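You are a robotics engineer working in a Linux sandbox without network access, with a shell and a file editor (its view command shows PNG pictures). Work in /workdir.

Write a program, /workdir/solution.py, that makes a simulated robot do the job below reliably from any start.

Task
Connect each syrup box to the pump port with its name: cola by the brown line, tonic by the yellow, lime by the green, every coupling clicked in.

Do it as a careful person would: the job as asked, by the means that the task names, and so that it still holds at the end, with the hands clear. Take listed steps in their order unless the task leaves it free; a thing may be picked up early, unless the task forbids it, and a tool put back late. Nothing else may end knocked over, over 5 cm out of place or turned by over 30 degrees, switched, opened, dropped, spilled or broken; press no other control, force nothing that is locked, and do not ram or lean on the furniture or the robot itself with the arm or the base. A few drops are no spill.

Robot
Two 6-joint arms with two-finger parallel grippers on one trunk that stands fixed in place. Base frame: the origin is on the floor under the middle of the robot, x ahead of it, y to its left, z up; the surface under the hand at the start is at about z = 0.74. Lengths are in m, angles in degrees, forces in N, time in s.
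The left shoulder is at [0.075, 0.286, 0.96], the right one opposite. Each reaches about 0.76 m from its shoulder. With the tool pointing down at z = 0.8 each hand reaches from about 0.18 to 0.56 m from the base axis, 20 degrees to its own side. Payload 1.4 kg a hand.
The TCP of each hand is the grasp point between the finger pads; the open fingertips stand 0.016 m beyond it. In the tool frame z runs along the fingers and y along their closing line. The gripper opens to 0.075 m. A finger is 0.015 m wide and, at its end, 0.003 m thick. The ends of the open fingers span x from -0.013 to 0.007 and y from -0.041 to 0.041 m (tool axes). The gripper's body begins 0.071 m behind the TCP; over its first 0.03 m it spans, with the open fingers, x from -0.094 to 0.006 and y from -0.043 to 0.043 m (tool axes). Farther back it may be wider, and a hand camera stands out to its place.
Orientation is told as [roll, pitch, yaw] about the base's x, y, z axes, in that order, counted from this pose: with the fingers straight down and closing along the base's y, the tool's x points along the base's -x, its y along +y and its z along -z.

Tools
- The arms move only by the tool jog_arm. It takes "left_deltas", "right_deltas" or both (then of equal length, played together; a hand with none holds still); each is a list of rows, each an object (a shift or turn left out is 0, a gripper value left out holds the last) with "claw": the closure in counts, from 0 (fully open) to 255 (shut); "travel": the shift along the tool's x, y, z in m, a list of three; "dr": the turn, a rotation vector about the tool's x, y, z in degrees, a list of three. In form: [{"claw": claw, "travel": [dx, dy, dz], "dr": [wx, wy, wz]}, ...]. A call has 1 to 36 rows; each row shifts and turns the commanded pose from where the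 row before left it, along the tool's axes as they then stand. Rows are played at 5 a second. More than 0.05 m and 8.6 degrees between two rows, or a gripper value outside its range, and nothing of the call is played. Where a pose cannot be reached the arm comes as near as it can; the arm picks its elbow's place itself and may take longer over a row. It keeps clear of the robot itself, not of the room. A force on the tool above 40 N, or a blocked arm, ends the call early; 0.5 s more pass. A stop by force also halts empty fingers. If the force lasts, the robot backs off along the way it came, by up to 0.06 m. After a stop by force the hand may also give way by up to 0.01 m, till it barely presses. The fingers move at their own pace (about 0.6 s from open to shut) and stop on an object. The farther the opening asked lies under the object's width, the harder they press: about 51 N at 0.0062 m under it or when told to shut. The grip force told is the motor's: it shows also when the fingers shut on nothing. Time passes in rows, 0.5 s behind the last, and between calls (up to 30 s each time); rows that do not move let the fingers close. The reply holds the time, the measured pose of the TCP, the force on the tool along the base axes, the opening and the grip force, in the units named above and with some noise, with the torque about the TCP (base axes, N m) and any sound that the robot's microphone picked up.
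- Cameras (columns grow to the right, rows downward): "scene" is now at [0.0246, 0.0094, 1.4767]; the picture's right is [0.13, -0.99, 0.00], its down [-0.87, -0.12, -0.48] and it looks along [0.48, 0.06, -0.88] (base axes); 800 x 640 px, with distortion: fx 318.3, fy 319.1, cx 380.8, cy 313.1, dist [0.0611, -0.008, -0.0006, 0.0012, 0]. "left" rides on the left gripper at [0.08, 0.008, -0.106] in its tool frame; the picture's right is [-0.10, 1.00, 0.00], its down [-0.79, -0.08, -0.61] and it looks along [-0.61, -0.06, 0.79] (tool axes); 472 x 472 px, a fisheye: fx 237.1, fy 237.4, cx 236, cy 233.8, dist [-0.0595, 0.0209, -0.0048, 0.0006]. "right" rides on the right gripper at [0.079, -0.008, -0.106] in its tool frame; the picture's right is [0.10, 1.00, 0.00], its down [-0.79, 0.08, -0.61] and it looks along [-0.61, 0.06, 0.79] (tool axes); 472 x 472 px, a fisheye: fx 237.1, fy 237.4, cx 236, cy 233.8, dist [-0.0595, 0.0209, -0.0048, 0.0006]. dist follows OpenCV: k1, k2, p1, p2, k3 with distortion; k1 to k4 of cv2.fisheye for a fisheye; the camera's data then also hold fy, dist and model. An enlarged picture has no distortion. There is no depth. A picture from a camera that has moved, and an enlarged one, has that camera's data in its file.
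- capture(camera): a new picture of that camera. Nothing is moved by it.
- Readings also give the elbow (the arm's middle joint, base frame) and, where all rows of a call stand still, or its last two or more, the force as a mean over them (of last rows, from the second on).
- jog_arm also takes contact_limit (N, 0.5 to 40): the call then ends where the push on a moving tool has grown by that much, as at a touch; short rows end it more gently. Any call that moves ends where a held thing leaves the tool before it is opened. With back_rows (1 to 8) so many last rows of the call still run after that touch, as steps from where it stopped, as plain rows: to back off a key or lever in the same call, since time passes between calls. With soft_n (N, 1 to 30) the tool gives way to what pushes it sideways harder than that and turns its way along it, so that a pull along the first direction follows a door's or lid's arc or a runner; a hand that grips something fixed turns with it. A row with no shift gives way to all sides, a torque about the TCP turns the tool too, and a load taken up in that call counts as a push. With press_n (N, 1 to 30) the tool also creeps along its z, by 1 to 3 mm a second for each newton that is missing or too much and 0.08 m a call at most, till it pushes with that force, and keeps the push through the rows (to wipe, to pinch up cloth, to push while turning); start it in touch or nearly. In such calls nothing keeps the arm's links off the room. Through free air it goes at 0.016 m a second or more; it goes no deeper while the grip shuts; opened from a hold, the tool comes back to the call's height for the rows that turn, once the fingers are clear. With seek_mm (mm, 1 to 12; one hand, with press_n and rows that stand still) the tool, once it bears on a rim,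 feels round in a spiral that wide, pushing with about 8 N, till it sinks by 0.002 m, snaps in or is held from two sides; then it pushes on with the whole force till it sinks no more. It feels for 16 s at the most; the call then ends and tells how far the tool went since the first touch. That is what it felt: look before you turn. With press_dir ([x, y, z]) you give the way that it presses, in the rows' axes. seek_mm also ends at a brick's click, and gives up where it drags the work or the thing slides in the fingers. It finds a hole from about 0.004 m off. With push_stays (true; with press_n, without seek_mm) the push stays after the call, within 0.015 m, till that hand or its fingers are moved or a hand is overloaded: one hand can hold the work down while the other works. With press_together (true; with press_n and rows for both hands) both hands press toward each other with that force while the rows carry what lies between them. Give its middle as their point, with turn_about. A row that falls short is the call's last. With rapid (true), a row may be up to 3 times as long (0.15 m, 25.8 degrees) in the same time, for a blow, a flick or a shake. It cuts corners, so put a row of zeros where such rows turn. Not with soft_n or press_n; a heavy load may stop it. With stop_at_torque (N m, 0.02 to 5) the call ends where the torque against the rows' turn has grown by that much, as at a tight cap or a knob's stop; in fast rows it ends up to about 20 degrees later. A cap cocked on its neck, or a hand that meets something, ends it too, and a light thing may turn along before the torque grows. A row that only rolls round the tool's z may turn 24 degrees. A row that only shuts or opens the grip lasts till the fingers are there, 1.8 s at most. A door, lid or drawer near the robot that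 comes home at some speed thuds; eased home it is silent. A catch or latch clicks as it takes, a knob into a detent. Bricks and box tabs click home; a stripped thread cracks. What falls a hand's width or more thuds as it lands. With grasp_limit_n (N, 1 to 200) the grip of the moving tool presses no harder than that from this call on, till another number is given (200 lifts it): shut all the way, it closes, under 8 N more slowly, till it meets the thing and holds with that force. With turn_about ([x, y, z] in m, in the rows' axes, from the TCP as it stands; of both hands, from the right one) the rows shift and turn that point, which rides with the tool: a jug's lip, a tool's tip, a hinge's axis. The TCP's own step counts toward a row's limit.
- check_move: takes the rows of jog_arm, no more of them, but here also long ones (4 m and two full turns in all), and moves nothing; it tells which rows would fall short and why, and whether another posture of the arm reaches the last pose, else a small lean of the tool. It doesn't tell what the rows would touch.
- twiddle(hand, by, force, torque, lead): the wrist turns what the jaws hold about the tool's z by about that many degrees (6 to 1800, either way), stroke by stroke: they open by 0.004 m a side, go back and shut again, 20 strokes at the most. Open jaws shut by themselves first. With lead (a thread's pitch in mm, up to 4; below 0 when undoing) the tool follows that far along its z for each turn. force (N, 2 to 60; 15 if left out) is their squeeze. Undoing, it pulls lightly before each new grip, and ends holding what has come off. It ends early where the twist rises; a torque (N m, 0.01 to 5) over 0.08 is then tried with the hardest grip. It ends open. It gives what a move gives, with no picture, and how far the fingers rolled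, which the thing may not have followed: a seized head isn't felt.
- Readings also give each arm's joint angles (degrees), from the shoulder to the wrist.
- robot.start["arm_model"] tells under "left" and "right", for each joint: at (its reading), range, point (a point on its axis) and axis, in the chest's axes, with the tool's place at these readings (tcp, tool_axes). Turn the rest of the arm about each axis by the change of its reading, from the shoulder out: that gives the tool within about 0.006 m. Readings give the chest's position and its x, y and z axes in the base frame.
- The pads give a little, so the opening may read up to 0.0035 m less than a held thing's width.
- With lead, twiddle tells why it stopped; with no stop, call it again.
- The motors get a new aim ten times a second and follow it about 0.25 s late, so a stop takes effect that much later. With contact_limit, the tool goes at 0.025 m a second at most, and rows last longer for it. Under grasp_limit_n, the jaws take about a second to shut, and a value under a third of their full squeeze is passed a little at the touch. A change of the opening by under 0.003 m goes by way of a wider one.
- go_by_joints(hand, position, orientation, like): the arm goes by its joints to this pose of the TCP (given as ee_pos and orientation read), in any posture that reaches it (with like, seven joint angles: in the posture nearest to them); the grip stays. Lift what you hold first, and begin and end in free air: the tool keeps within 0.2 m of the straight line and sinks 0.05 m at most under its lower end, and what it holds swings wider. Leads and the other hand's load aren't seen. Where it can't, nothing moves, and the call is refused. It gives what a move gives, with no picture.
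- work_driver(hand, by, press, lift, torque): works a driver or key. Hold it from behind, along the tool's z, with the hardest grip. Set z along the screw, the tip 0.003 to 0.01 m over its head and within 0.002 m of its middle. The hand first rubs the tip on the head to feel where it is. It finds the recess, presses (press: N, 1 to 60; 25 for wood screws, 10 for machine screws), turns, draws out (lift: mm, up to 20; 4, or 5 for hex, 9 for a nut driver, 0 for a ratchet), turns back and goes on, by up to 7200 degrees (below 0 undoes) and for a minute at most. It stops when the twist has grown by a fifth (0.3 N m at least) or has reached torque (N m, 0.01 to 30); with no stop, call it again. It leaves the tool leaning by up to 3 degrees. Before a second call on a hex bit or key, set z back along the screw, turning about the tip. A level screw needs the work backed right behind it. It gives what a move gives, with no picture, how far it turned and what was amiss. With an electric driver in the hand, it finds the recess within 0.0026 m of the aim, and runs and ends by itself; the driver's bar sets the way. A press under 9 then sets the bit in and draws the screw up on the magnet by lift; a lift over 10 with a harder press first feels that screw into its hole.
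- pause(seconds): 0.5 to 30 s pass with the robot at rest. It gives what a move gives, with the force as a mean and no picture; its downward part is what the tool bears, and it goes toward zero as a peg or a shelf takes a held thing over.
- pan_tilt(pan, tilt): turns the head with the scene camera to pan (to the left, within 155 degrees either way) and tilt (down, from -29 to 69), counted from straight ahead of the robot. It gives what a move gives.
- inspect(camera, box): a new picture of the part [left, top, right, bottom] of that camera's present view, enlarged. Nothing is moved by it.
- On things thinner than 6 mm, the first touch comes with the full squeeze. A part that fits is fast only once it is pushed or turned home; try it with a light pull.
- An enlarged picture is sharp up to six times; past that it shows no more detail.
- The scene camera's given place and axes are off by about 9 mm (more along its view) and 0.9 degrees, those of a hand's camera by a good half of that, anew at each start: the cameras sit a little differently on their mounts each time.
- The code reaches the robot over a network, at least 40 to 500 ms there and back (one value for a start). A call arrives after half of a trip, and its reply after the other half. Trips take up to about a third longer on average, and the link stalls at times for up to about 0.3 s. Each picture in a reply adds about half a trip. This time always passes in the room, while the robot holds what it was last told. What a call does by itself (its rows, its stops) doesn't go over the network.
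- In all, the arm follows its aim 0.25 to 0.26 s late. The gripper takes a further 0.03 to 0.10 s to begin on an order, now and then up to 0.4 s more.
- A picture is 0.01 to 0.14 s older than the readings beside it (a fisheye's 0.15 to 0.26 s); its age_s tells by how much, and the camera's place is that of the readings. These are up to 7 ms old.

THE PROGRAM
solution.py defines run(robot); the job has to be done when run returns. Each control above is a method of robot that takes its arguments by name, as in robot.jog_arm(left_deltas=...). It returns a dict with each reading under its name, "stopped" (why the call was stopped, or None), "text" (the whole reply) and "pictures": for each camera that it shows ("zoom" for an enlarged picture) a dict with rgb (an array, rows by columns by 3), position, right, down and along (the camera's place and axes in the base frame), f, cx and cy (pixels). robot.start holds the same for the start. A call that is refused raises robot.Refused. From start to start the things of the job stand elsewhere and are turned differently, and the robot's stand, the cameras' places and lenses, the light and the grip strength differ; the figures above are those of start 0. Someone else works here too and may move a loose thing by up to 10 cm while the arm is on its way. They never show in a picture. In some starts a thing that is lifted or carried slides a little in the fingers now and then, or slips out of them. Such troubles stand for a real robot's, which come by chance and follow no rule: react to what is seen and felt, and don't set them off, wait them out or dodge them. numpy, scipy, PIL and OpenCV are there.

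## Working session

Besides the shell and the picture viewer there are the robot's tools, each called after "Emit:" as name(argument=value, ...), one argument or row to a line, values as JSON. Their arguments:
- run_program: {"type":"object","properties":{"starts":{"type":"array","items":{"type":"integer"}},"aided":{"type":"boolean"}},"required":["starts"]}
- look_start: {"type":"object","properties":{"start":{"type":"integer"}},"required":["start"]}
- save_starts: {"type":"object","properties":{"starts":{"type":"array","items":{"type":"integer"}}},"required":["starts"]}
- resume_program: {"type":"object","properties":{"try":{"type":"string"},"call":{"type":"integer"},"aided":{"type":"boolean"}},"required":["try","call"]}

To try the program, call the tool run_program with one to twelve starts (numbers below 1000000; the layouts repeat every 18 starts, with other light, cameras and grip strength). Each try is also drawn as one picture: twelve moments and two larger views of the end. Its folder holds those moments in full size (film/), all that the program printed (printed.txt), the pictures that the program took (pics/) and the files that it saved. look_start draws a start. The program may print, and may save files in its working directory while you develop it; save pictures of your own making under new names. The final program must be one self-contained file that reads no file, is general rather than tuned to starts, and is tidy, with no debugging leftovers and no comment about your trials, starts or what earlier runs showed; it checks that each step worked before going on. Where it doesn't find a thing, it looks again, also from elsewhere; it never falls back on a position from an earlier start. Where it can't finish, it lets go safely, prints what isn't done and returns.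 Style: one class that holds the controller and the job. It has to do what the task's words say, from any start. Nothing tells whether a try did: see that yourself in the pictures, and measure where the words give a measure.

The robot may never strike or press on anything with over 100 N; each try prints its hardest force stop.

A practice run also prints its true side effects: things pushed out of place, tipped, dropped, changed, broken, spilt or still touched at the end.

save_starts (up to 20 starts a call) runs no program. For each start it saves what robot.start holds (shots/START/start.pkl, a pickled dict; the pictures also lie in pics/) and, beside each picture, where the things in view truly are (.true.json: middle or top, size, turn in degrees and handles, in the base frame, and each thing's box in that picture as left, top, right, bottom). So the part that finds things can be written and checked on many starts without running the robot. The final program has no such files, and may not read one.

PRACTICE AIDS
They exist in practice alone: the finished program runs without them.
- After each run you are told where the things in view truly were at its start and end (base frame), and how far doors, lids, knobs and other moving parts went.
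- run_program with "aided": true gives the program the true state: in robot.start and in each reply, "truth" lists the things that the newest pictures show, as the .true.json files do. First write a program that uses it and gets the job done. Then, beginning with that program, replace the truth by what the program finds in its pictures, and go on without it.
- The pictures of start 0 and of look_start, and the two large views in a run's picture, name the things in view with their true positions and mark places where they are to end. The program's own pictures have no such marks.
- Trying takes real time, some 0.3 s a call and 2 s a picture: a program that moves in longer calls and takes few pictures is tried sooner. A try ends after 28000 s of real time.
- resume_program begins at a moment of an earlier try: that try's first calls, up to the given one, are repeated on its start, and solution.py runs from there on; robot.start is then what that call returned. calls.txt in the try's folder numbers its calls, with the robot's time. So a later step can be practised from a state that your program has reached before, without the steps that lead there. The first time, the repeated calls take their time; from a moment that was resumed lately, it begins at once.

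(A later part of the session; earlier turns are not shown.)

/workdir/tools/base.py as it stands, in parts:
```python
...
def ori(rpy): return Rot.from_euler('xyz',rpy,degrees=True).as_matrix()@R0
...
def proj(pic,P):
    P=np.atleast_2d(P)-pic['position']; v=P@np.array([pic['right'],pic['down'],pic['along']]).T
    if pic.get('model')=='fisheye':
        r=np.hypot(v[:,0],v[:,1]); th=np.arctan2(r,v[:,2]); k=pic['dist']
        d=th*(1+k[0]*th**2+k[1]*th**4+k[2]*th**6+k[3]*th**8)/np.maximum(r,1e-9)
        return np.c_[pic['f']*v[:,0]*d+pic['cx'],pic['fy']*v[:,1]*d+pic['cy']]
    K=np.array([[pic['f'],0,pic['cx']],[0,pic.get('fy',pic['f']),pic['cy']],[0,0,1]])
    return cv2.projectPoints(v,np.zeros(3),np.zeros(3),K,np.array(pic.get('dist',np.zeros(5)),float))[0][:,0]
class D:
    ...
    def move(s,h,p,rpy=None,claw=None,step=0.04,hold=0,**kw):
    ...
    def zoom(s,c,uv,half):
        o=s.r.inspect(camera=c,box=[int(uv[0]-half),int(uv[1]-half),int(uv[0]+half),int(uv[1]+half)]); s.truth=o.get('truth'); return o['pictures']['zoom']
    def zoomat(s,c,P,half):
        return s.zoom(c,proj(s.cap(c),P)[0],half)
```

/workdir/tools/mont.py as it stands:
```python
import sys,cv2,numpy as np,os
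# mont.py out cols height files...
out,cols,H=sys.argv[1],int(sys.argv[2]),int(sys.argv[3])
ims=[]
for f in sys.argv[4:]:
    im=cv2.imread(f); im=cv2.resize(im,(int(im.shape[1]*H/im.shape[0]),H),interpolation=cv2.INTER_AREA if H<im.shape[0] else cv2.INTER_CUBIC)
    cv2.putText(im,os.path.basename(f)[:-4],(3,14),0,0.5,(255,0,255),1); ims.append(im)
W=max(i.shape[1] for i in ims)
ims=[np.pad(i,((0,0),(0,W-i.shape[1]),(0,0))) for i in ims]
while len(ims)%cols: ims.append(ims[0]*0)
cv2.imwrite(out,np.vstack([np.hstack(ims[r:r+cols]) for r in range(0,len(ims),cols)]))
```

```bash
cd /workdir; R=runs/003_start10; sed -e 's/ F .* q / q /' $R/printed.txt | cut -c1-170 | head -60; python3 tools/mont.py v/a.png 3 560 $R/pics/*zoom.png $R/film/11*
```

```text
move left cmd [0.45 0.42 0.9 ] [ -0. -35. -70.] -> [0.4459, 0.426, 0.9014] [-0.4, -33.1, -67.1] q [-25.7, 32.2, 0.0, 81.8, 68.3, 57.0, -93.6] None 2.7 []
move left cmd [0.5   0.375 0.775] [ -0. -35. -90.] -> [0.4955, 0.3729, 0.7792] [-1.3, -35.7, -88.1] q [-17.1, 56.1, 0.0, 69.8, 66.3, 56.2, -109.3] None 4.3 []
move left cmd [0.5036 0.3767 0.7716] [  1.  -34.4 -91.5] -> [0.4993, 0.3738, 0.7797] [0.3, -35.4, -90.0] q [-17.0, 56.1, 0.0, 69.4, 65.9, 56.3, -110.5] None 5.2 []
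move left cmd [0.45 0.38 0.85] [  0. -35. -60.] -> [0.4471, 0.3786, 0.8439] [-0.8, -34.2, -62.6] q [-19.8, 30.1, 0.0, 99.2, 46.4, 56.0, -81.2] None 7.2 []
move left cmd [0.45 0.3  0.85] [  0. -35.   0.] -> [0.447, 0.2979, 0.8435] [-0.5, -33.4, -3.5] q [-0.4, 14.7, 0.0, 124.8, 7.3, 87.4, -3.3] None 9.5 []
move left cmd [0.505 0.31  0.77 ] [  0. -35.   0.] -> [0.4916, 0.3076, 0.7691] [-0.5, -33.1, 0.2] q [-1.3, 33.7, 0.0, 117.3, -4.0, 88.9, -0.9] None 10.8 []
move left cmd [0.5157 0.3119 0.7707] [  0.4 -36.5  -0.2] -> [0.5081, 0.3082, 0.7732] [-0.4, -35.6, 0.2] q [-1.4, 34.7, 0.0, 115.6, -5.9, 88.9, -1.0] None 11.7 []
move left cmd [0.49 0.31 0.83] [  0. -20.   0.] -> [0.4983, 0.3076, 0.8193] [-0.6, -22.4, 0.4] q [-1.3, 33.7, 0.0, 98.8, 25.1, 89.0, -0.9] None 13.5 []
move left cmd [0.4834 0.3119 0.8386] [  0.5 -18.1  -0.3] -> [0.4806, 0.3077, 0.8235] [-0.6, -17.3, 0.1] q [-1.3, 33.6, 0.0, 96.9, 32.2, 89.1, -1.1] None 14.4 []
move left cmd [0.38 0.33 0.86] [0. 0. 0.] -> [0.3916, 0.3264, 0.8531] [-0.6, -1.6, 0.6] q [-4.4, 26.8, 0.0, 100.6, 51.0, 89.3, -3.8] None 16.2 []
move left cmd [0.36  0.334 0.77 ] [0. 0. 0.] -> [0.3547, 0.3301, 0.7777] [-0.9, 1.5, 0.3] q [-5.5, 31.6, 0.0, 113.9, 36.0, 89.3, -5.2] None 17.5 []
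move left cmd [0.3642 0.3371 0.7638] [ 0.7 -1.2 -0.3] -> [0.3677, 0.333, 0.7724] [-0.3, -1.8, 0.0] q [-5.6, 31.9, 0.0, 114.3, 32.0, 89.5, -5.6] None 18.4 []
move left cmd [0.38 0.33 0.86] [  0. -20.   0.] -> [0.3813, 0.332, 0.859] [0.8, -19.0, -0.4] q [-5.5, 9.6, 0.0, 122.5, 28.9, 88.9, -5.6] None 20.2 []
move left cmd [0.45 0.2  0.82] [  0. -25.   0.] -> [0.4398, 0.2011, 0.8212] [-0.6, -23.6, -1.7] q [15.2, 24.3, 0.0, 113.5, 19.1, 94.8, 12.5] None 21.7 []
pause left cmd [0.45 0.2  0.82] [  0. -25.   0.] -> [0.4413, 0.2002, 0.8211] [-0.1, -24.0, -0.8] q [15.7, 24.5, 0.0, 113.4, 18.8, 95.9, 13.6] None 22.9 []
pause left cmd [0.45 0.2  0.82] [  0. -25.   0.] -> [0.4415, 0.2001, 0.8211] [-0.1, -24.1, -0.8] q [15.7, 24.5, 0.0, 113.4, 18.7, 95.9, 13.6] None 24.1 []
pause left cmd [0.45 0.2  0.82] [  0. -25.   0.] -> [0.4416, 0.2001, 0.8212] [-0.1, -24.1, -0.8] q [15.7, 24.5, 0.0, 113.4, 18.7, 95.9, 13.6] None 25.3 []
move left cmd [0.452 0.2   0.82 ] [  0. -25.   0.] -> [0.444, 0.2003, 0.8217] [-0.1, -24.3, -0.7] q [15.5, 24.7, 0.0, 113.0, 18.7, 95.9, 13.6] None 26.2 []
move left cmd [0.454 0.2   0.82 ] [  0. -25.   0.] -> [0.4463, 0.1998, 0.8224] [-0.2, -24.5, -0.6] q [15.5, 24.9, 0.0, 112.6, 18.7, 95.9, 13.6] None 27.1 []
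move left cmd [0.456 0.2   0.82 ] [  0. -25.   0.] -> [0.4492, 0.1992, 0.8226] [-0.3, -24.7, -0.6] q [15.5, 25.3, 0.0, 111.9, 18.7, 95.9, 13.6] None 28.0 []
move left cmd [0.458 0.2   0.82 ] [  0. -25.   0.] -> [0.4516, 0.1992, 0.8223] [-0.3, -24.8, -0.5] q [15.4, 25.6, 0.0, 111.5, 18.7, 95.9, 13.6] None 28.9 []
move left cmd [0.46 0.2  0.82] [  0. -25.   0.] -> [0.4538, 0.1988, 0.8229] [-0.3, -25.0, -0.5] q [15.4, 25.9, 0.0, 111.0, 18.7, 95.9, 13.6] None 29.8 []
move left cmd [0.458 0.2   0.82 ] [  0. -25.   0.] -> [0.4539, 0.1986, 0.823] [-0.3, -25.0, -0.5] q [15.4, 25.9, 0.0, 111.0, 18.7, 95.9, 13.6] None 30.7 []
move left cmd [0.456 0.2   0.82 ] [  0. -25.   0.] -> [0.4539, 0.1983, 0.8231] [-0.3, -25.0, -0.5] q [15.5, 25.9, 0.0, 111.0, 18.7, 95.9, 13.6] None 31.6 []
move left cmd [0.454 0.2   0.82 ] [  0. -25.   0.] -> [0.454, 0.1981, 0.8231] [-0.4, -25.1, -0.5] q [15.5, 25.9, 0.0, 111.0, 18.7, 95.9, 13.6] None 32.5 []
move left cmd [0.452 0.2   0.82 ] [  0. -25.   0.] -> [0.4537, 0.1978, 0.8231] [-0.3, -25.0, -0.6] q [15.5, 25.8, 0.0, 111.1, 18.7, 95.9, 13.6] None 33.4 []
move left cmd [0.45 0.2  0.82] [  0. -25.   0.] -> [0.4505, 0.1981, 0.8208] [-0.2, -24.6, -0.7] q [15.6, 25.8, 0.0, 111.5, 18.7, 95.9, 13.6] None 34.3 []
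move left cmd [0.448 0.2   0.82 ] [  0. -25.   0.] -> [0.4466, 0.199, 0.8179] [-0.1, -24.1, -0.7] q [15.6, 25.8, 0.0, 112.2, 18.7, 95.9, 13.6] None 35.2 []
move left cmd [0.446 0.2   0.82 ] [  0. -25.   0.] -> [0.4445, 0.1992, 0.8165] [0.0, -23.8, -0.8] q [15.7, 25.8, 0.0, 112.6, 18.6, 96.0, 13.7] None 36.1 []
move left cmd [0.444 0.2   0.82 ] [  0. -25.   0.] -> [0.4421, 0.1996, 0.8145] [0.1, -23.5, -0.7] q [15.7, 25.8, 0.0, 113.1, 18.4, 96.0, 13.8] None 37.0 []
move left cmd [0.444 0.202 0.82 ] [  0. -25.   0.] -> [0.4411, 0.2011, 0.8136] [0.1, -23.4, -0.6] q [15.6, 25.7, 0.0, 113.4, 18.2, 96.0, 13.8] None 37.9 []
move left cmd [0.444 0.204 0.82 ] [  0. -25.   0.] -> [0.4408, 0.2021, 0.813] [0.1, -23.4, -0.5] q [15.4, 25.7, 0.0, 113.5, 18.1, 96.0, 13.8] None 38.8 []
move left cmd [0.444 0.206 0.82 ] [  0. -25.   0.] -> [0.4413, 0.2025, 0.8131] [0.1, -23.5, -0.4] q [15.4, 25.7, 0.0, 113.5, 18.0, 96.0, 13.7] None 39.7 []
move left cmd [0.444 0.208 0.82 ] [  0. -25.   0.] -> [0.4404, 0.2055, 0.8131] [0.1, -23.4, -0.1] q [15.0, 25.5, 0.0, 113.9, 17.9, 96.0, 13.7] None 40.6 []
move left cmd [0.444 0.21  0.82 ] [  0. -25.   0.] -> [0.4406, 0.2076, 0.8126] [0.2, -23.4, 0.1] q [14.7, 25.5, 0.0, 114.0, 17.8, 96.0, 13.6] None 41.5 []
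move left cmd [0.444 0.208 0.82 ] [  0. -25.   0.] -> [0.4405, 0.2073, 0.8126] [0.2, -23.4, 0.0] q [14.7, 25.5, 0.0, 114.0, 17.8, 96.0, 13.6] None 42.3 []
move left cmd [0.444 0.206 0.82 ] [  0. -25.   0.] -> [0.4402, 0.2063, 0.8125] [0.2, -23.4, -0.1] q [14.9, 25.5, 0.0, 114.1, 17.8, 96.0, 13.6] None 43.2 []
move left cmd [0.444 0.204 0.82 ] [  0. -25.   0.] -> [0.4399, 0.2055, 0.8126] [0.2, -23.4, -0.2] q [15.0, 25.5, 0.0, 114.1, 17.8, 96.0, 13.6] None 44.1 []
move left cmd [0.444 0.202 0.82 ] [  0. -25.   0.] -> [0.4396, 0.2042, 0.8126] [0.2, -23.4, -0.4] q [15.2, 25.5, 0.0, 114.1, 17.8, 96.0, 13.7] None 45.0 []
move left cmd [0.444 0.2   0.82 ] [  0. -25.   0.] -> [0.4393, 0.2021, 0.8125] [0.2, -23.5, -0.6] q [15.5, 25.5, 0.0, 114.1, 17.8, 96.0, 13.7] None 45.9 []
move left cmd [0.444 0.198 0.82 ] [  0. -25.   0.] -> [0.439, 0.2004, 0.8126] [0.1, -23.5, -0.6] q [15.7, 25.5, 0.0, 114.0, 17.8, 96.0, 13.9] None 46.8 []
move left cmd [0.444 0.196 0.82 ] [  0. -25.   0.] -> [0.4384, 0.1982, 0.8127] [0.1, -23.5, -0.7] q [16.1, 25.5, 0.0, 114.0, 17.8, 96.2, 14.2] None 47.7 []
move left cmd [0.444 0.194 0.82 ] [  0. -25.   0.] -> [0.4378, 0.1959, 0.8128] [0.1, -23.5, -0.7] q [16.5, 25.5, 0.0, 114.0, 17.8, 96.3, 14.5] None 48.6 []
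move left cmd [0.444 0.194 0.822] [  0. -25.   0.] -> [0.4378, 0.1956, 0.813] [0.1, -23.6, -0.7] q [16.5, 25.5, 0.0, 114.0, 17.8, 96.3, 14.6] None 49.5 []
move left cmd [0.444 0.194 0.824] [  0. -25.   0.] -> [0.438, 0.1955, 0.8132] [0.1, -23.6, -0.7] q [16.5, 25.4, 0.0, 114.0, 17.8, 96.3, 14.6] None 50.4 []
move left cmd [0.444 0.194 0.826] [  0. -25.   0.] -> [0.4376, 0.1956, 0.8133] [0.1, -23.5, -0.7] q [16.5, 25.4, 0.0, 114.0, 18.0, 96.3, 14.6] None 51.3 []
move left cmd [0.444 0.194 0.828] [  0. -25.   0.] -> [0.437, 0.1956, 0.8147] [0.1, -23.4, -0.7] q [16.5, 25.2, 0.0, 113.9, 18.3, 96.3, 14.6] None 52.1 []
move left cmd [0.444 0.194 0.83 ] [  0. -25.   0.] -> [0.4371, 0.1955, 0.8169] [0.1, -23.4, -0.7] q [16.5, 24.9, 0.0, 113.7, 18.8, 96.3, 14.6] None 53.0 []
move left cmd [0.444 0.194 0.828] [  0. -25.   0.] -> [0.437, 0.1955, 0.817] [0.1, -23.4, -0.7] q [16.5, 24.9, 0.0, 113.7, 18.9, 96.3, 14.6] None 54.0 []
move left cmd [0.444 0.194 0.826] [  0. -25.   0.] -> [0.4371, 0.1954, 0.817] [0.1, -23.4, -0.7] q [16.6, 24.9, 0.0, 113.7, 18.9, 96.3, 14.6] None 54.8 []
move left cmd [0.444 0.194 0.824] [  0. -25.   0.] -> [0.4371, 0.1954, 0.817] [0.1, -23.4, -0.7] q [16.6, 24.9, 0.0, 113.7, 18.9, 96.3, 14.6] None 55.7 []
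move left cmd [0.444 0.194 0.822] [  0. -25.   0.] -> [0.4372, 0.1953, 0.8169] [0.1, -23.4, -0.7] q [16.6, 24.9, 0.0, 113.7, 18.8, 96.4, 14.6] None 56.6 []
move left cmd [0.444 0.194 0.82 ] [  0. -25.   0.] -> [0.4386, 0.1951, 0.8172] [0.0, -23.7, -0.7] q [16.6, 24.9, 0.0, 113.7, 18.5, 96.4, 14.6] None 57.5 []
move left cmd [0.444 0.194 0.818] [  0. -25.   0.] -> [0.4397, 0.1948, 0.8173] [0.0, -24.0, -0.6] q [16.5, 25.0, 0.0, 113.7, 18.2, 96.4, 14.6] None 58.4 []
move left cmd [0.444 0.194 0.816] [  0. -25.   0.] -> [0.4409, 0.1943, 0.8176] [-0.2, -24.3, -0.6] q [16.6, 25.0, 0.0, 113.7, 17.8, 96.4, 14.6] None 59.3 []
move left cmd [0.444 0.194 0.814] [  0. -25.   0.] -> [0.4423, 0.1941, 0.8179] [-0.2, -24.6, -0.6] q [16.6, 25.0, 0.0, 113.7, 17.5, 96.4, 14.6] None 60.1 []
move left cmd [0.3  0.4  0.95] [0. 0. 0.] -> [0.3051, 0.3995, 0.94] [0.0, -0.5, 1.6] q [-19.3, 7.6, 0.0, 105.5, 66.3, 89.9, -17.6] None 62.5 []
move right cmd [ 0.45 -0.33  0.9 ] [ -0. -35.  60.] -> [0.4348, -0.3333, 0.8975] [2.5, -32.7, 56.3] q [-13.0, 19.3, 0.0, 101.9, 48.8, 58.6, -67.3] None 65.0 []
move right cmd [ 0.47 -0.27  0.8 ] [  0. -25.  80.] -> [0.5012, -0.2739, 0.8422] [-9.2, -28.1, 81.8] q [-1.2, 32.5, 0.0, 95.4, 38.3, 63.8, -77.4] None 66.2 ['the right fo
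move right cmd [ 0.445  -0.2669  0.7662] [  7.1 -22.4  79. ] -> [0.5251, -0.2733, 0.842] [-14.2, -26.1, 86.2] q [-0.3, 34.4, 0.0, 92.9, 35.4, 65.7, -79.5] stopped in row 
```

View /workdir/v/a.png

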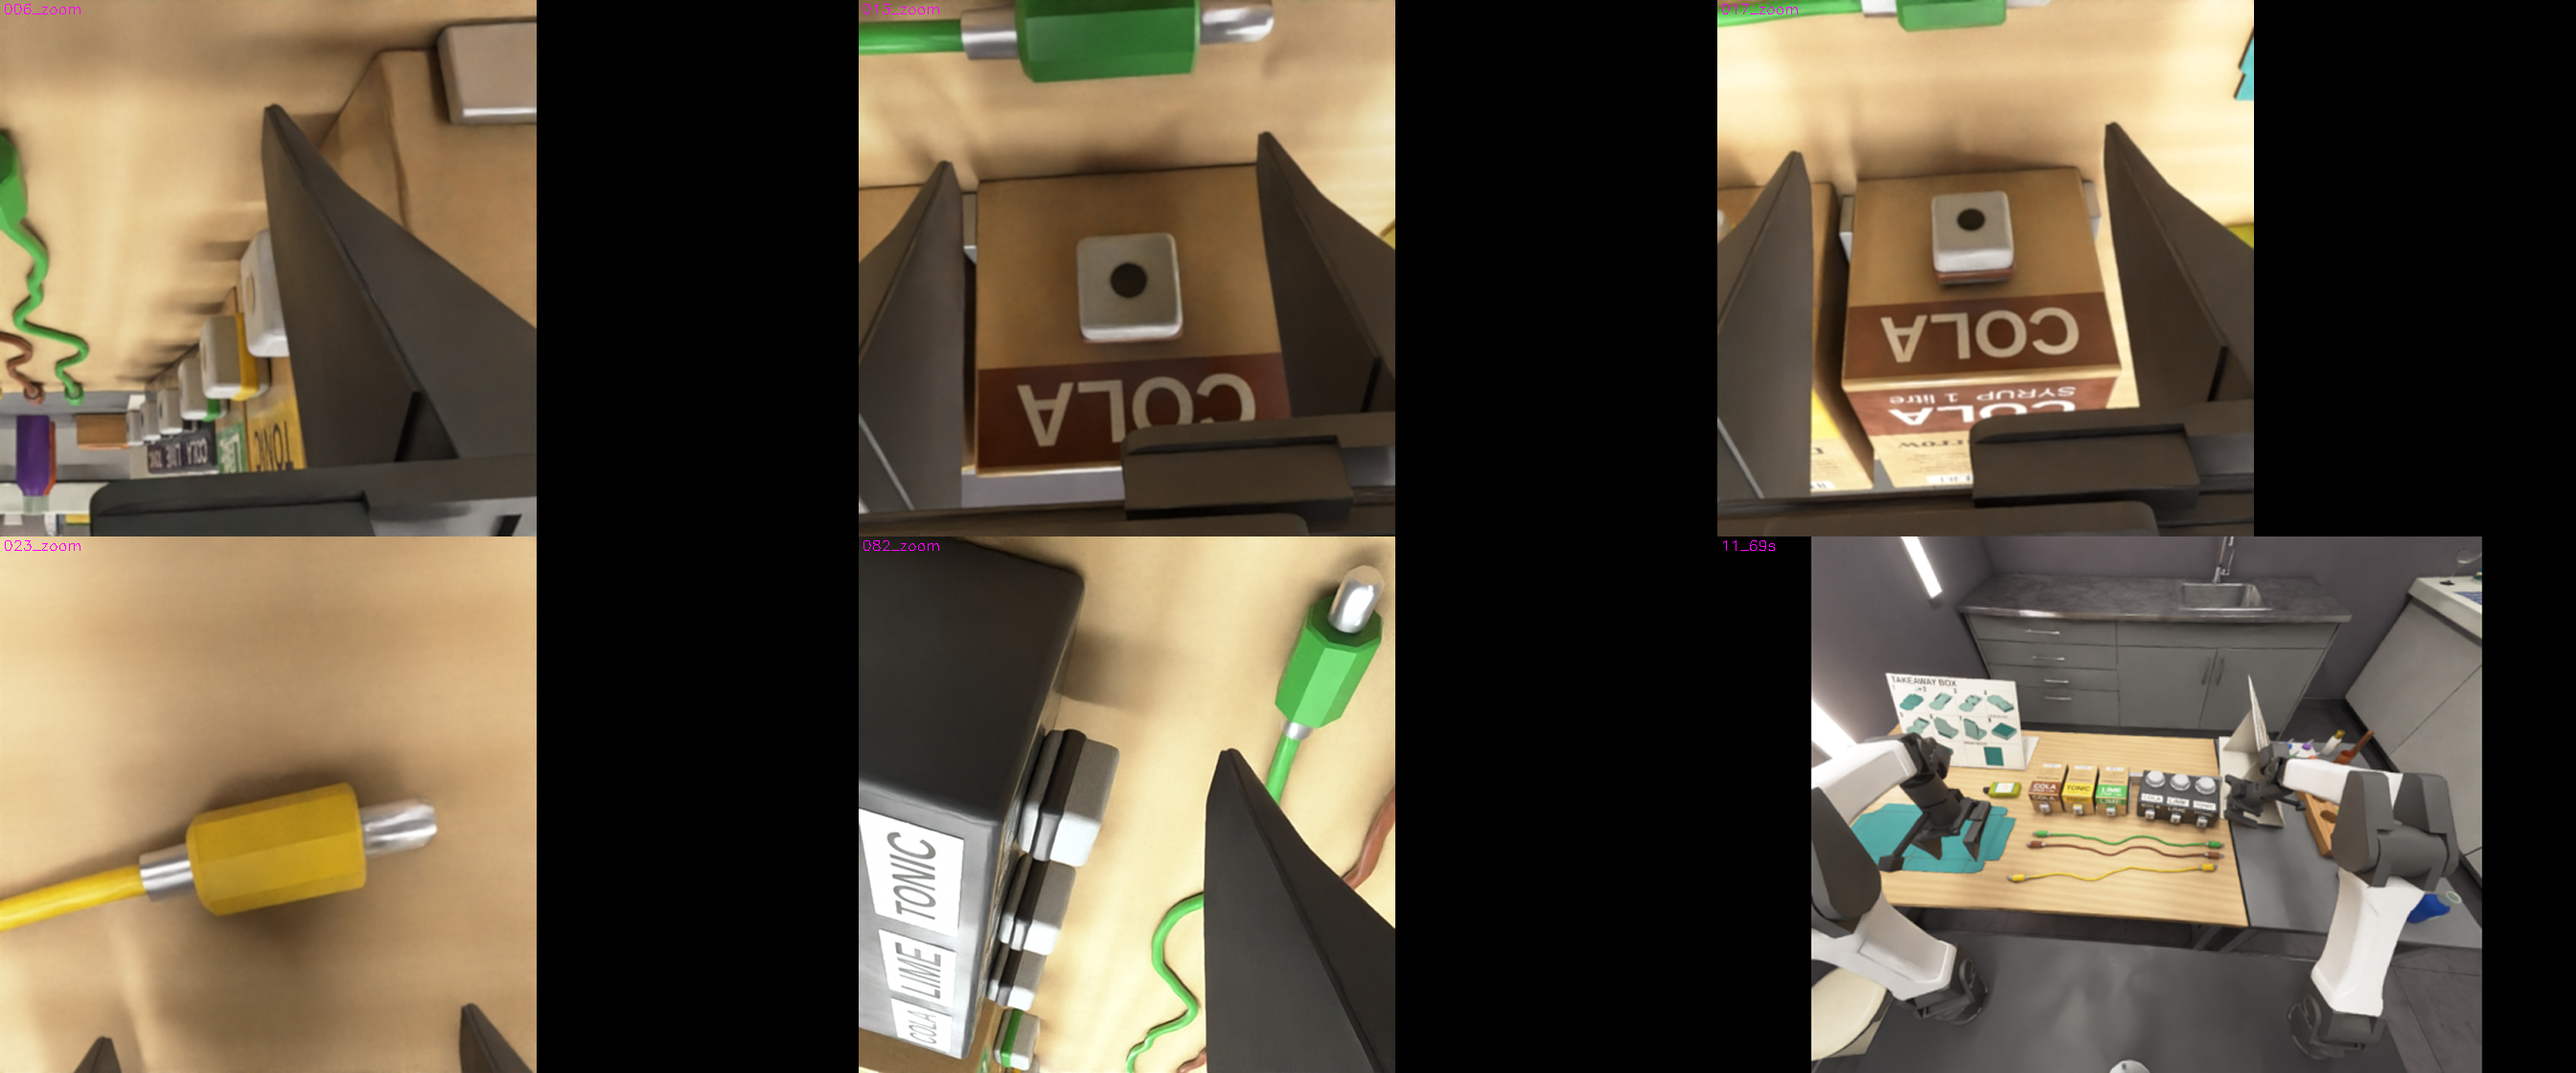

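```bash
cd /workdir; cat > tools/crop.py <<'E'
import sys,cv2,numpy as np
# crop.py out scale file:x0,y0,x1,y1 ...
out,S=sys.argv[1],float(sys.argv[2]); ims=[]
for a in sys.argv[3:]:
    f,b=a.split(':'); x0,y0,x1,y1=map(int,b.split(','))
    im=cv2.resize(cv2.imread(f)[y0:y1,x0:x1],None,fx=S,fy=S,interpolation=cv2.INTER_CUBIC)
    st=20
    for x in range((x0//st+1)*st,x1,st):
        X=int((x-x0+.5)*S); cv2.line(im,(X,0),(X,8),(255,0,255)); cv2.putText(im,str(x),(X-12,20),0,.38,(255,0,255))
        for y in range((y0//st+1)*st,y1,st): cv2.circle(im,(X,int((y-y0+.5)*S)),1,(255,0,255),-1)
    for y in range((y0//st+1)*st,y1,st):
        Y=int((y-y0+.5)*S); cv2.putText(im,str(y),(0,Y+4),0,.38,(255,0,255))
    ims.append(im)
H=max(i.shape[0] for i in ims)
cv2.imwrite(out,np.hstack([np.pad(i,((0,H-i.shape[0]),(0,4),(0,0))) for i in ims]))
E
python3 tools/crop.py v/a.png 2.6 runs/003_start10/pics/013_zoom.png:90,130,400,430 runs/003_start10/pics/017_zoom.png:90,130,380,430; cat runs/003_start10/pics/01[37]_zoom.json runs/002_start10/pics/00[12]_zoom.json runs/003_start10/pics/023_zoom.json
```

```text
{"position": [0.3838, 0.3148, 0.8132], "right": [0.0799, 0.9955, 0.0516], "down": [0.28, -0.072, 0.9573], "along": [0.9567, -0.0621, -0.2844], "f": 539.0, "cx": 212.0, "cy": 202.7, "age_s": 0.189}{"position": [0.3725, 0.3149, 0.9029], "right": [0.096, 0.9953, 0.0177], "down": [0.5819, -0.0705, 0.8102], "along": [0.8076, -0.0674, -0.5858], "f": 535.5, "cx": 203.0, "cy": 193.8, "age_s": 0.213}{"position": [0.0376, 0.0057, 1.4905], "right": [0.0673, -0.9977, 0.0], "down": [-0.7781, -0.0525, -0.626], "along": [0.6246, 0.0422, -0.7798], "f": 1771.6, "cx": 696.3, "cy": 336.3, "age_s": 0.123}{"position": [0.0376, 0.0057, 1.4905], "right": [0.0673, -0.9977, 0.0], "down": [-0.7781, -0.0525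, -0.626], "along": [0.6246, 0.0421, -0.7798], "f": 2023.2, "cx": 10.9, "cy": 323.5, "age_s": 0.091}{"position": [0.2867, 0.3401, 0.8749], "right": [0.0993, 0.9951, -0.0005], "down": [0.7644, -0.076, 0.6403], "along": [0.6371, -0.064, -0.7681], "f": 616.5, "cx": 246.7, "cy": 510.2, "age_s": 0.201}
```

View /workdir/v/a.png

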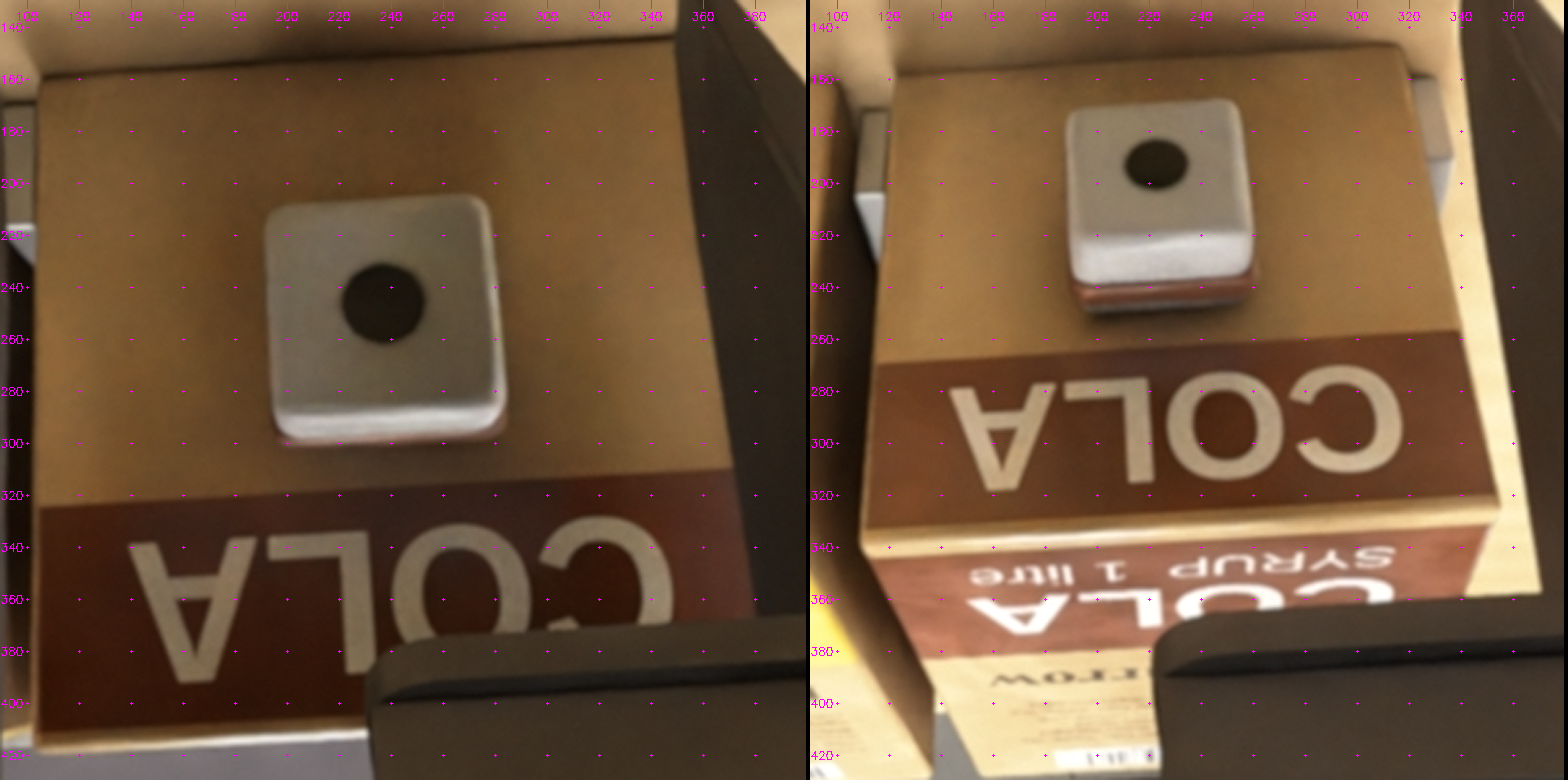

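```bash
cd /workdir; cat > tools/m1.py <<'E'
import sys,json; sys.path.insert(0,'tools')
from base import *
from scipy.optimize import least_squares
def load(f):
    p=json.load(open(f+'.json')); p={k:(np.array(v) if isinstance(v,list) else v) for k,v in p.items()}; p['rgb']=cv2.imread(f+'.png')[:,:,::-1].copy(); return p
pics=[load('runs/003_start10/pics/013_zoom'),load('runs/003_start10/pics/017_zoom'),load('runs/002_start10/pics/001_zoom')]
def pts(g):
    xf,band,hx,hz=g
    w=.0475;y=.31
    return dict(bm=[xf,y-w,.74],bp=[xf,y+w,.74],lm=[xf,y-w,.74+band],lp=[xf,y+w,.74+band],tm=[xf,y-w,.832],tp=[xf,y+w,.832],km=[.702,y-w,.832],kp=[.702,y+w,.832],h=[hx,y,hz])
obs=[dict(bm=(105,159.5),bp=(352,143),lm=(103,324.5),lp=(373,309.5),tm=(102,419),h=(237,246)),
dict(bm=(123,158),bp=(317,146),lm=(114,269.5),lp=(340,256.5),tm=(109,341),tp=(355,324),h=(222.7,192.5)),
dict(bp=(89,412),bm=(267,423),tp=(43,299),tm=(246,311),lp=(61,341),lm=(252,352),h=(149,405.5),kp=(119,103),km=(293,113))]
def cam(p,x):
    q=dict(p);R=Rot.from_rotvec(x[:3]).as_matrix()
    for k in('right','down','along'): q[k]=R@p[k]
    q['position']=p['position']+x[3:6]; return q
def res(x):
    P=pts(x[:4]);r=[]
    for i,(p,o) in enumerate(zip(pics,obs)):
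        q=cam(p,x[4+6*i:10+6*i])
        for k,uv in o.items(): r+=list(proj(q,np.array(P[k]))[0]-uv)
    r+=list(x[16:19]/.015)+list(x[19:22]/.009)
    return np.array(r)
s=least_squares(res,np.r_[.56,.06,.54,.777,np.zeros(18)])
print(s.x[:4],res(s.x).round(1))
for i in range(3): print(np.degrees(s.x[4+6*i:7+6*i]),s.x[7+6*i:10+6*i])
q=cam(pics[0],s.x[4:10])
def onx(q,uv,X):
    d=q['along']+q['right']*(uv[0]-q['cx'])/q['f']+q['down']*(uv[1]-q['cy'])/q['f']; return q['position']+d*(X-q['position'][0])/d[0]
for uv in [(221,246),(253,246),(237,230.5),(237,261.5),(192.5,246),(281,246),(235,206),(238,288)]: print(uv,onx(q,uv,s.x[2]))
# pump from scene zoom
q=cam(load('runs/002_start10/pics/002_zoom'),s.x[16:22])
def onz(q,uv,Z):
    d=q['along']+q['right']*(uv[0]-q['cx'])/q['f']+q['down']*(uv[1]-q['cy'])/q['f']; return q['position']+d*(Z-q['position'][2])/d[2]
c=np.array([.608,-.112,0]);R=Rot.from_euler('z',-7,degrees=True).as_matrix()
for n,uv,z in [('h',(148.5,450.5),s.x[3]),('h',(335.5,479),s.x[3]),('h',(527,508.5),s.x[3]),('b',(55,445),.74),('b',(612,533),.74),('t',(58,341),.82),('t',(652,428),.82),('lab',(87,329),.82),('lab',(244,350),.82),('lab',(98,282),.82),('lab',(275,356),.82),('lab',(434,378),.82),('lab',(468,383),.82),('lab',(628,406),.82),('back',(107,113),.82),('back',(652,185),.82)]: print(n,R.T@(onz(q,uv,z)-c))
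E
python3 tools/m1.py
```

```text
[0.5648 0.0614 0.5411 0.7819] [-1.7  0.1  0.1  2.  -0.4 -0.6  2.1 -1.2  0.3 -1.1 -0.5  1.  -0.7  0.6 -0.4 -0.4  0.4  0.3  0.3 -0.5  0.4 -1.4  0.2  1.6 -0.4 -0.2 -0.2  0.4  2.5  0.7  1.7  0.4 -5.5  0.5 -0.9 -2.  -1.3 -1.2  2.7
  1.  -1.5 -0.4  2.5  0.6 -2.3 -0.3 -1.1 -1.   3.6  0.8]
[0.1972 0.3044 3.4626] [-0.0102 -0.0112  0.0044]
[1.0419 0.5027 2.0294] [-0.0063 -0.0066  0.0084]
[-1.9989 -0.2538 -0.9137] [-0.0087  0.032   0.0076]
(221, 246) [0.5411 0.3051 0.7813]
(253, 246) [0.5411 0.3152 0.7819]
(237, 230.5) [0.5411 0.3105 0.7766]
(237, 261.5) [0.5411 0.3098 0.7866]
(192.5, 246) [0.5411 0.2961 0.7808]
(281, 246) [0.5411 0.324  0.7825]
(235, 206) [0.5411 0.3104 0.7684]
(238, 288) [0.5411 0.3096 0.7949]
h [-0.0771  0.0822  0.7819]
h [-0.0761  0.0008  0.7819]
h [-0.0752 -0.0814  0.7819]
b [-0.0523  0.1252  0.74  ]
b [-0.0507 -0.1288  0.74  ]
t [-0.0552  0.1276  0.82  ]
t [-0.0513 -0.1243  0.82  ]
lab [-0.0462  0.1164  0.82  ]
lab [-0.0441  0.0486  0.82  ]
lab [-0.019   0.1156  0.82  ]
lab [-0.0447  0.0352  0.82  ]
lab [-0.043  -0.0327  0.82  ]
lab [-0.0428 -0.0471  0.82  ]
lab [-0.0416 -0.1145  0.82  ]
back [0.0849 0.1266 0.82  ]
back [ 0.091  -0.1278  0.82  ]
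```

```bash
cd /workdir; cat > tools/kin.py <<'E'
import sys,json,pickle; sys.path.insert(0,'tools')
from base import *
class Kin:
    def __init__(s,start,h):
        m=start['arm_model'][h]; k=[0,1,3,4,5,6]
        s.q0=np.radians(np.array(m['at'])[k]); s.lim=np.radians(np.array(m['range'])[k])
        C=np.array(start['chest axes']).T; c=np.array(start['chest position'])
        s.pt=np.array(m['point'])[k]@C.T+c; s.ax=np.array(m['axis'])[k]@C.T; s.ax/=np.linalg.norm(s.ax,axis=1)[:,None]
        s.p0=C@m['tcp']+c; s.R0=Rot.from_matrix(C@np.array(m['tool_axes']).T).as_matrix()
    def fk(s,q):
        R=np.eye(3);t=np.zeros(3);A=[];P=[]
        for i in range(6):
            A.append(R@s.ax[i]);P.append(R@s.pt[i]+t)
            Ri=cv2.Rodrigues(s.ax[i]*(q[i]-s.q0[i]))[0]
            t=t+R@(s.pt[i]-Ri@s.pt[i]);R=R@Ri
        p=R@s.p0+t;A=np.array(A);P=np.array(P)
        return p,R@s.R0,np.vstack([np.cross(A,p-P).T,A.T])
    def ik(s,p,R,q=None):
        q=s.q0.copy() if q is None else q.copy()
        for i in range(60):
            a,B,J=s.fk(q); e=np.r_[p-a,cv2.Rodrigues(R@B.T)[0].ravel()*.2]; J=J*np.array([1,1,1,.2,.2,.2])[:,None]
            if np.abs(e).max()<1e-5: return q
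            dq=np.linalg.solve(J.T@J+1e-5*np.eye(6),J.T@e); q=q+dq*min(1,.4/np.abs(dq).max())
        return None
    def margin(s,q): return -99 if q is None else np.degrees(np.minimum(q-s.lim[:,0],s.lim[:,1]-q)-np.radians([0,0,20,0,0,0])).min()
if __name__=='__main__':
  for tilt in (20,30):
    print('tilt',tilt)
    for i in range(18):
        st=pickle.load(open(f'shots/{i}/start.pkl','rb')); K={h:Kin(st,h) for h in('left','right')}
        T={}
        for c in ['scene','left','right']:
            for t in json.load(open(f'shots/{i}/pics/000_{c}.true.json'))['things']: T[(t['name'],tuple(t['centre']))]=t
        out=[]
        for k in sorted(T):
            t=T[k]
            if 'coupling' not in k[0]: continue
            c=np.array(t['centre']); yaw=90 if c[1]>.1 else -90
            m=[K[h].margin(K[h].ik(c+[0,0,.008],ori([0,-tilt,yaw]),K[h].ik(c+[0,0,.1],ori([0,-tilt,yaw/2])))) for h in K]
            out.append('%s%s %4.0f/%4.0f'%(k[0][0],'L' if yaw>0 else 'R',*m))
        print(i,' | '.join(out))
    for x in (.46,.53):
        print(x,[(y,[round(K[h].margin(K[h].ik(np.array([x,y,.79]),ori([0,-tilt,0])))) for h in K]) for y in (-.3,-.2,-.1,0,.1,.2,.3,.4)])
E
python3 tools/kin.py
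cat tools/base.py > solution.py; cat >> solution.py <<'E'
def run(robot):
    d=D(robot)
    d.move('right',[0.36,-0.06,0.92],[0,0,0],claw=190)
    d.move('left',[0.36,0.12,0.90],[0,-50,-90])
    d.zoomat('left',[0.38,-0.06,0.98],90)
    d.zoomat('left',[0.36,-0.06,0.93],40)
    d.zoom('left',[236,236],100)
    d.zoom('right',[236,236],100)
    d.move('right',[0.36,-0.04,0.92],[0,0,90],claw=150)
    d.zoomat('left',[0.36,-0.06,0.98],90)
E
```

```text
tilt 20
0 bL   20/ -99 | bR  -99/  18 | gL   19/ -99 | gR  -99/  21 | yL   15/ -99 | yR  -99/  14
1 bL   38/ -99 | bR  -99/   3 | gR  -99/   9 | gL   32/ -99 | yL   22/ -99 | yR  -99/   3
2 bR  -99/  21 | bL   16/ -99 | gR  -99/  22 | gL   18/ -99 | yL    2/  17 | yR  -99/  15
3 bL   13/ -99 | bR  -99/  20 | gL   23/ -99 | gR  -99/  19 | yR  -99/   9 | yL   26/ -99
4 bR  -99/  20 | bL   20/ -99 | gR  -99/  15 | gL   27/ -99 | yR  -99/  16 | yL   20/ -99
5 bL   29/ -99 | bR  -99/   9 | gR  -99/  12 | gL   27/ -99 | yR    5/   4 | yL   14/ -99
6 bL   25/ -99 | bR  -99/  13 | gR  -99/  14 | gL   25/ -99 | yR  -99/   7 | yL   11/ -99
7 bL   31/ -99 | bR  -99/   8 | gR  -99/  10 | gL   30/ -99 | yR   20/   1 | yL   18/ -99
8 bR  -99/   8 | bL   32/ -99 | gR  -99/  16 | gL   25/ -99 | yR  -99/   9 | yL   26/ -99
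9 bL   36/ -99 | bR   43/  -8 | gR  -99/  -1 | gL   43/ -99 | yL   25/ -99 | yR   56/ -12
10 bR  -99/  12 | bL   28/ -99 | gR  -99/  15 | gL   27/ -99 | yL   20/ -99 | yR  -99/   7
11 bR  -99/  18 | bL   22/ -99 | gR  -99/  15 | gL   26/ -99 | yR  -99/  11 | yL   23/ -99
12 bR  -99/  10 | bL   28/ -99 | gR  -99/  12 | gL   28/ -99 | yR   25/  -0 | yL   20/ -99
13 bR  -99/  17 | bL   22/ -99 | gR  -99/  19 | gL   23/ -99 | yR  -99/  16 | yL   19/ -99
14 bR  -99/  19 | bL   21/ -99 | gR  -99/  22 | gL   19/ -99 | yR  -99/  18 | yL   17/ -99
15 bL   32/ -99 | bR   16/  -0 | gL   34/ -99 | gR  -99/   7 | yL    8/ -99 | yR   38/  -5
16 bR   11/  -2 | bL   45/ -99 | gR  -99/   2 | gL   41/ -99 | yL   27/ -99 | yR   43/  -7
17 bR  -99/   6 | bL   23/ -99 | gR  -99/   7 | gL   34/ -99 | yL   16/ -99 | yR  -99/   6
0.46 [(-0.3, [-99, 46]), (-0.2, [-99, 50]), (-0.1, [-99, 60]), (0, [48, 48]), (0.1, [60, -99]), (0.2, [50, -99]), (0.3, [46, -99]), (0.4, [50, -99])]
0.53 [(-0.3, [-99, 59]), (-0.2, [-99, 57]), (-0.1, [-99, 46]), (0, [12, 12]), (0.1, [46, -99]), (0.2, [57, -99]), (0.3, [59, -99]), (0.4, [57, -99])]
tilt 30
0 bL   13/ -99 | bR  -99/  12 | gL   13/ -99 | gR  -99/  16 | yL   10/ -99 | yR  -99/   6
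1 bL   34/ -99 | bR   14/  -2 | gR  -99/   3 | gL   28/ -99 | yL   22/ -99 | yR   31/  -3
2 bR  -99/  15 | bL   10/ -99 | gR  -99/  16 | gL   12/ -99 | yL   -6/  42 | yR  -99/  16
3 bL    6/ -99 | bR  -99/  14 | gL   18/ -99 | gR  -99/  14 | yR   15/   2 | yL   21/ -99
4 bR  -99/  14 | bL   14/ -99 | gR  -99/   9 | gL   22/ -99 | yR  -99/   9 | yL   14/ -99
5 bL   23/ -99 | bR    7/   2 | gR  -99/   6 | gL   22/ -99 | yR   39/  -5 | yL   15/ -99
6 bL   18/ -99 | bR  -99/   6 | gR  -99/   8 | gL   20/ -99 | yR   31/  -1 | yL   14/ -99
7 bL   25/ -99 | bR    9/   1 | gR  -99/   4 | gL   25/ -99 | yR   45/  -7 | yL   19/ -99
8 bR  -99/   2 | bL   27/ -99 | gR  -99/  11 | gL   20/ -99 | yR   16/   2 | yL   20/ -99
9 bL   32/ -99 | bR   57/ -13 | gR   30/  -6 | gL   39/ -99 | yL   22/ -99 | yR   63/ -18
10 bR  -99/   6 | bL   23/ -99 | gR  -99/   9 | gL   22/ -99 | yL   20/ -99 | yR    9/   1
11 bR  -99/  12 | bL   17/ -99 | gR  -99/  10 | gL   22/ -99 | yR    8/   4 | yL   17/ -99
12 bR  -99/   3 | bL   22/ -99 | gR  -99/   6 | gL   23/ -99 | yR   47/  -8 | yL   20/ -99
13 bR  -99/  12 | bL   17/ -99 | gR  -99/  14 | gL   18/ -99 | yR  -99/   9 | yL   13/ -99
14 bR  -99/  13 | bL   16/ -99 | gR  -99/  17 | gL   14/ -99 | yR  -99/  10 | yL   10/ -99
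15 bL   30/ -99 | bR   40/  -7 | gL   29/ -99 | gR  -99/   2 | yL    6/ -99 | yR   55/ -11
16 bR   35/  -8 | bL   42/ -99 | gR  -99/  -3 | gL   37/ -99 | yL   24/ -99 | yR   58/ -13
17 bR   35/  -3 | bL   17/ -99 | gR  -99/   1 | gL   30/ -99 | yL   17/ -99 | yR   15/  -1
0.46 [(-0.3, [-99, 33]), (-0.2, [-99, 37]), (-0.1, [27, 50]), (0, [63, 63]), (0.1, [49, 26]), (0.2, [37, -99]), (0.3, [33, -99]), (0.4, [37, -99])]
0.53 [(-0.3, [-99, 54]), (-0.2, [-99, 58]), (-0.1, [-99, 63]), (0, [39, 39]), (0.1, [63, -99]), (0.2, [58, -99]), (0.3, [54, -99]), (0.4, [58, -99])]
```

Emit:
run_program(
  starts=[10],
)

```text
start 10: the program ran to its end; ended at 12 s after 11 calls; force stops 0; side effects: none; picture: runs/004_start10/film.png
truly, at the start (base frame, m): green line middle [0.472, 0.043, 0.744]; green coupling middle [0.473, 0.309, 0.749], turned 177.0 degrees; green coupling middle [0.471, -0.223, 0.749], turned 177.0 degrees; brown line middle [0.435, 0.05, 0.744]; brown coupling middle [0.435, 0.316, 0.749], turned 178.0 degrees; brown coupling middle [0.435, -0.216, 0.749], turned 177.0 degrees; yellow line middle [0.363, 0.071, 0.744]; yellow coupling middle [0.33, 0.334, 0.749], turned -176.0 degrees; yellow coupling middle [0.396, -0.194, 0.749], turned -175.0 degrees; small green bottle middle [0.315, -0.565, 0.802], turned -14.0 degrees; small purple bottle middle [0.4, -0.565, 0.802], turned 5.0 degrees; teal takeaway box left front ear middle [0.357, 0.473, 0.741], turned to 0.0 degrees (shut 90.0, open 0.0); small blue bottle middle [0.315, -0.675, 0.802], turned -7.0 degrees; teal takeaway box left side middle [0.357, 0.578, 0.741], turned to 0.0 degrees (shut 90.0, open 0.0); teal takeaway box wall top middle [0.455, 0.451, 0.741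], turned to 0.0 degrees (shut 90.0, open 0.0); teal takeaway box front wall middle [0.455, 0.474, 0.741], turned to -0.0 degrees (shut 90.0, open 0.0)
truly, at the end (base frame, m): green line middle [0.472, 0.043, 0.744]; green coupling middle [0.473, 0.309, 0.749], turned 177.0 degrees; green coupling middle [0.471, -0.223, 0.749], turned 177.0 degrees; brown line middle [0.435, 0.05, 0.744]; brown coupling middle [0.435, 0.316, 0.749], turned 178.0 degrees; brown coupling middle [0.435, -0.216, 0.749], turned 177.0 degrees; yellow line middle [0.363, 0.071, 0.744]; yellow coupling middle [0.33, 0.334, 0.749], turned -176.0 degrees; yellow coupling middle [0.396, -0.194, 0.749], turned -175.0 degrees; syrup pump unit middle [0.608, -0.112, 0.794], turned -97.0 degrees; lime syrup box middle [0.621, 0.1, 0.786], turned -90.0 degrees; tonic syrup box middle [0.621, 0.205, 0.786], turned -90.0 degrees; cola syrup box middle [0.621, 0.31, 0.786], turned -90.0 degrees; teal takeaway box inner wall middle [0.455, 0.429, 0.741], turned to 0.0 degrees (shut 90.0, open 0.0); teal takeaway box wall top middle [0.455, 0.451, 0.741], turned to 0.0 degrees (shut 90.0, open 0.0); teal takeaway box left front ear middle [0.357, 0.473, 0.741], turned to 0.0 degrees (shut 90.0, open 0.0)
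truly, parts that move: teal takeaway box left front ear turns from 90 (shut) to 0 (open) degrees: 0 at the start, 0 to 0 on the way, 0 at the end; teal takeaway box left side turns from 90 (shut) to 0 (open) degrees: 0 at the start, 0 to 0 on the way, 0 at the end; teal takeaway box wall top turns from 90 (shut) to 0 (open) degrees: 0 at the start, 0 to 0 on the way, 0 at the end; teal takeaway box front wall turns from 90 (shut) to 0 (open) degrees: -0 at the start, -0 to -0 on the way, -0 at the end; teal takeaway box inner wall turns from 90 (shut) to 0 (open) degrees: 0 at the start, 0 to 0 on the way, 0 at the end
move right cmd [ 0.36 -0.06  0.92] [0. 0. 0.] -> [0.3604, -0.0608, 0.9216] [1.2, -0.7, 1.4] F [-0.8, -1.0, -2.3] w 0.019 0.1 q [34.6, 32.9, 0.0, 75.3, 70.6, 89.4, 33.3] None 2.9 []
move left cmd [0.36 0.12 0.9 ] [ -0. -50. -90.] -> [0.3524, 0.1281, 0.8987] [-3.1, -47.6, -85.4] F [-1.4, 1.0, 0.0] w 0.075 0.1 q [14.9, 7.8, 0.0, 121.2, 34.9, 44.5, -65.1] None 6.2 []
move right cmd [ 0.36 -0.04  0.92] [ 0.  0. 90.] -> [0.3586, -0.0399, 0.9194] [0.5, 0.0, 87.1] F [0.8, 1.0, 0.1] w 0.0313 0.0 q [45.2, 36.5, 0.0, 70.2, 73.7, 89.6, -41.9] None 10.9 []
```

```bash
cd /workdir; R=runs/004_start10; python3 tools/mont.py v/a.png 3 472 $R/pics/*zoom.png; cat $R/pics/*zoom.json
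```

```text
{"position": [0.3629, 0.2552, 0.9107], "right": [0.997, -0.0465, 0.0623], "down": [-0.0649, -0.0559, 0.9963], "along": [-0.0428, -0.9974, -0.0588], "f": 465.5, "cx": 158.0, "cy": 56.2, "age_s": 0.214}{"position": [0.3632, 0.2549, 0.9105], "right": [0.9968, -0.0485, 0.0641], "down": [-0.0667, -0.0552, 0.9962], "along": [-0.0447, -0.9973, -0.0583], "f": 1335.7, "cx": 181.5, "cy": 73.7, "age_s": 0.189}{"position": [0.3632, 0.2549, 0.9105], "right": [0.9968, -0.0486, 0.0643], "down": [-0.0669, -0.0552, 0.9962], "along": [-0.0449, -0.9973, -0.0583], "f": 477.7, "cx": 235.8, "cy": 229.8, "age_s": 0.193}{"position": [0.2778, -0.0705, 1.028], "right": [-0.1069, 0.9942, 0.0132], "down": [0.7862, 0.0764, 0.6132], "along": [0.6087, 0.0759, -0.7897], "f": 477.7, "cx": 235.8, "cy": 229.8, "age_s": 0.201}{"position": [0.3635, 0.2547, 0.9106], "right": [0.9967, -0.0491, 0.0649], "down": [-0.0676, -0.0548, 0.9962], "along": [-0.0453, -0.9973, -0.058], "f": 475.5, "cx": 199.3, "cy": 58.2, "age_s": 0.194}
```

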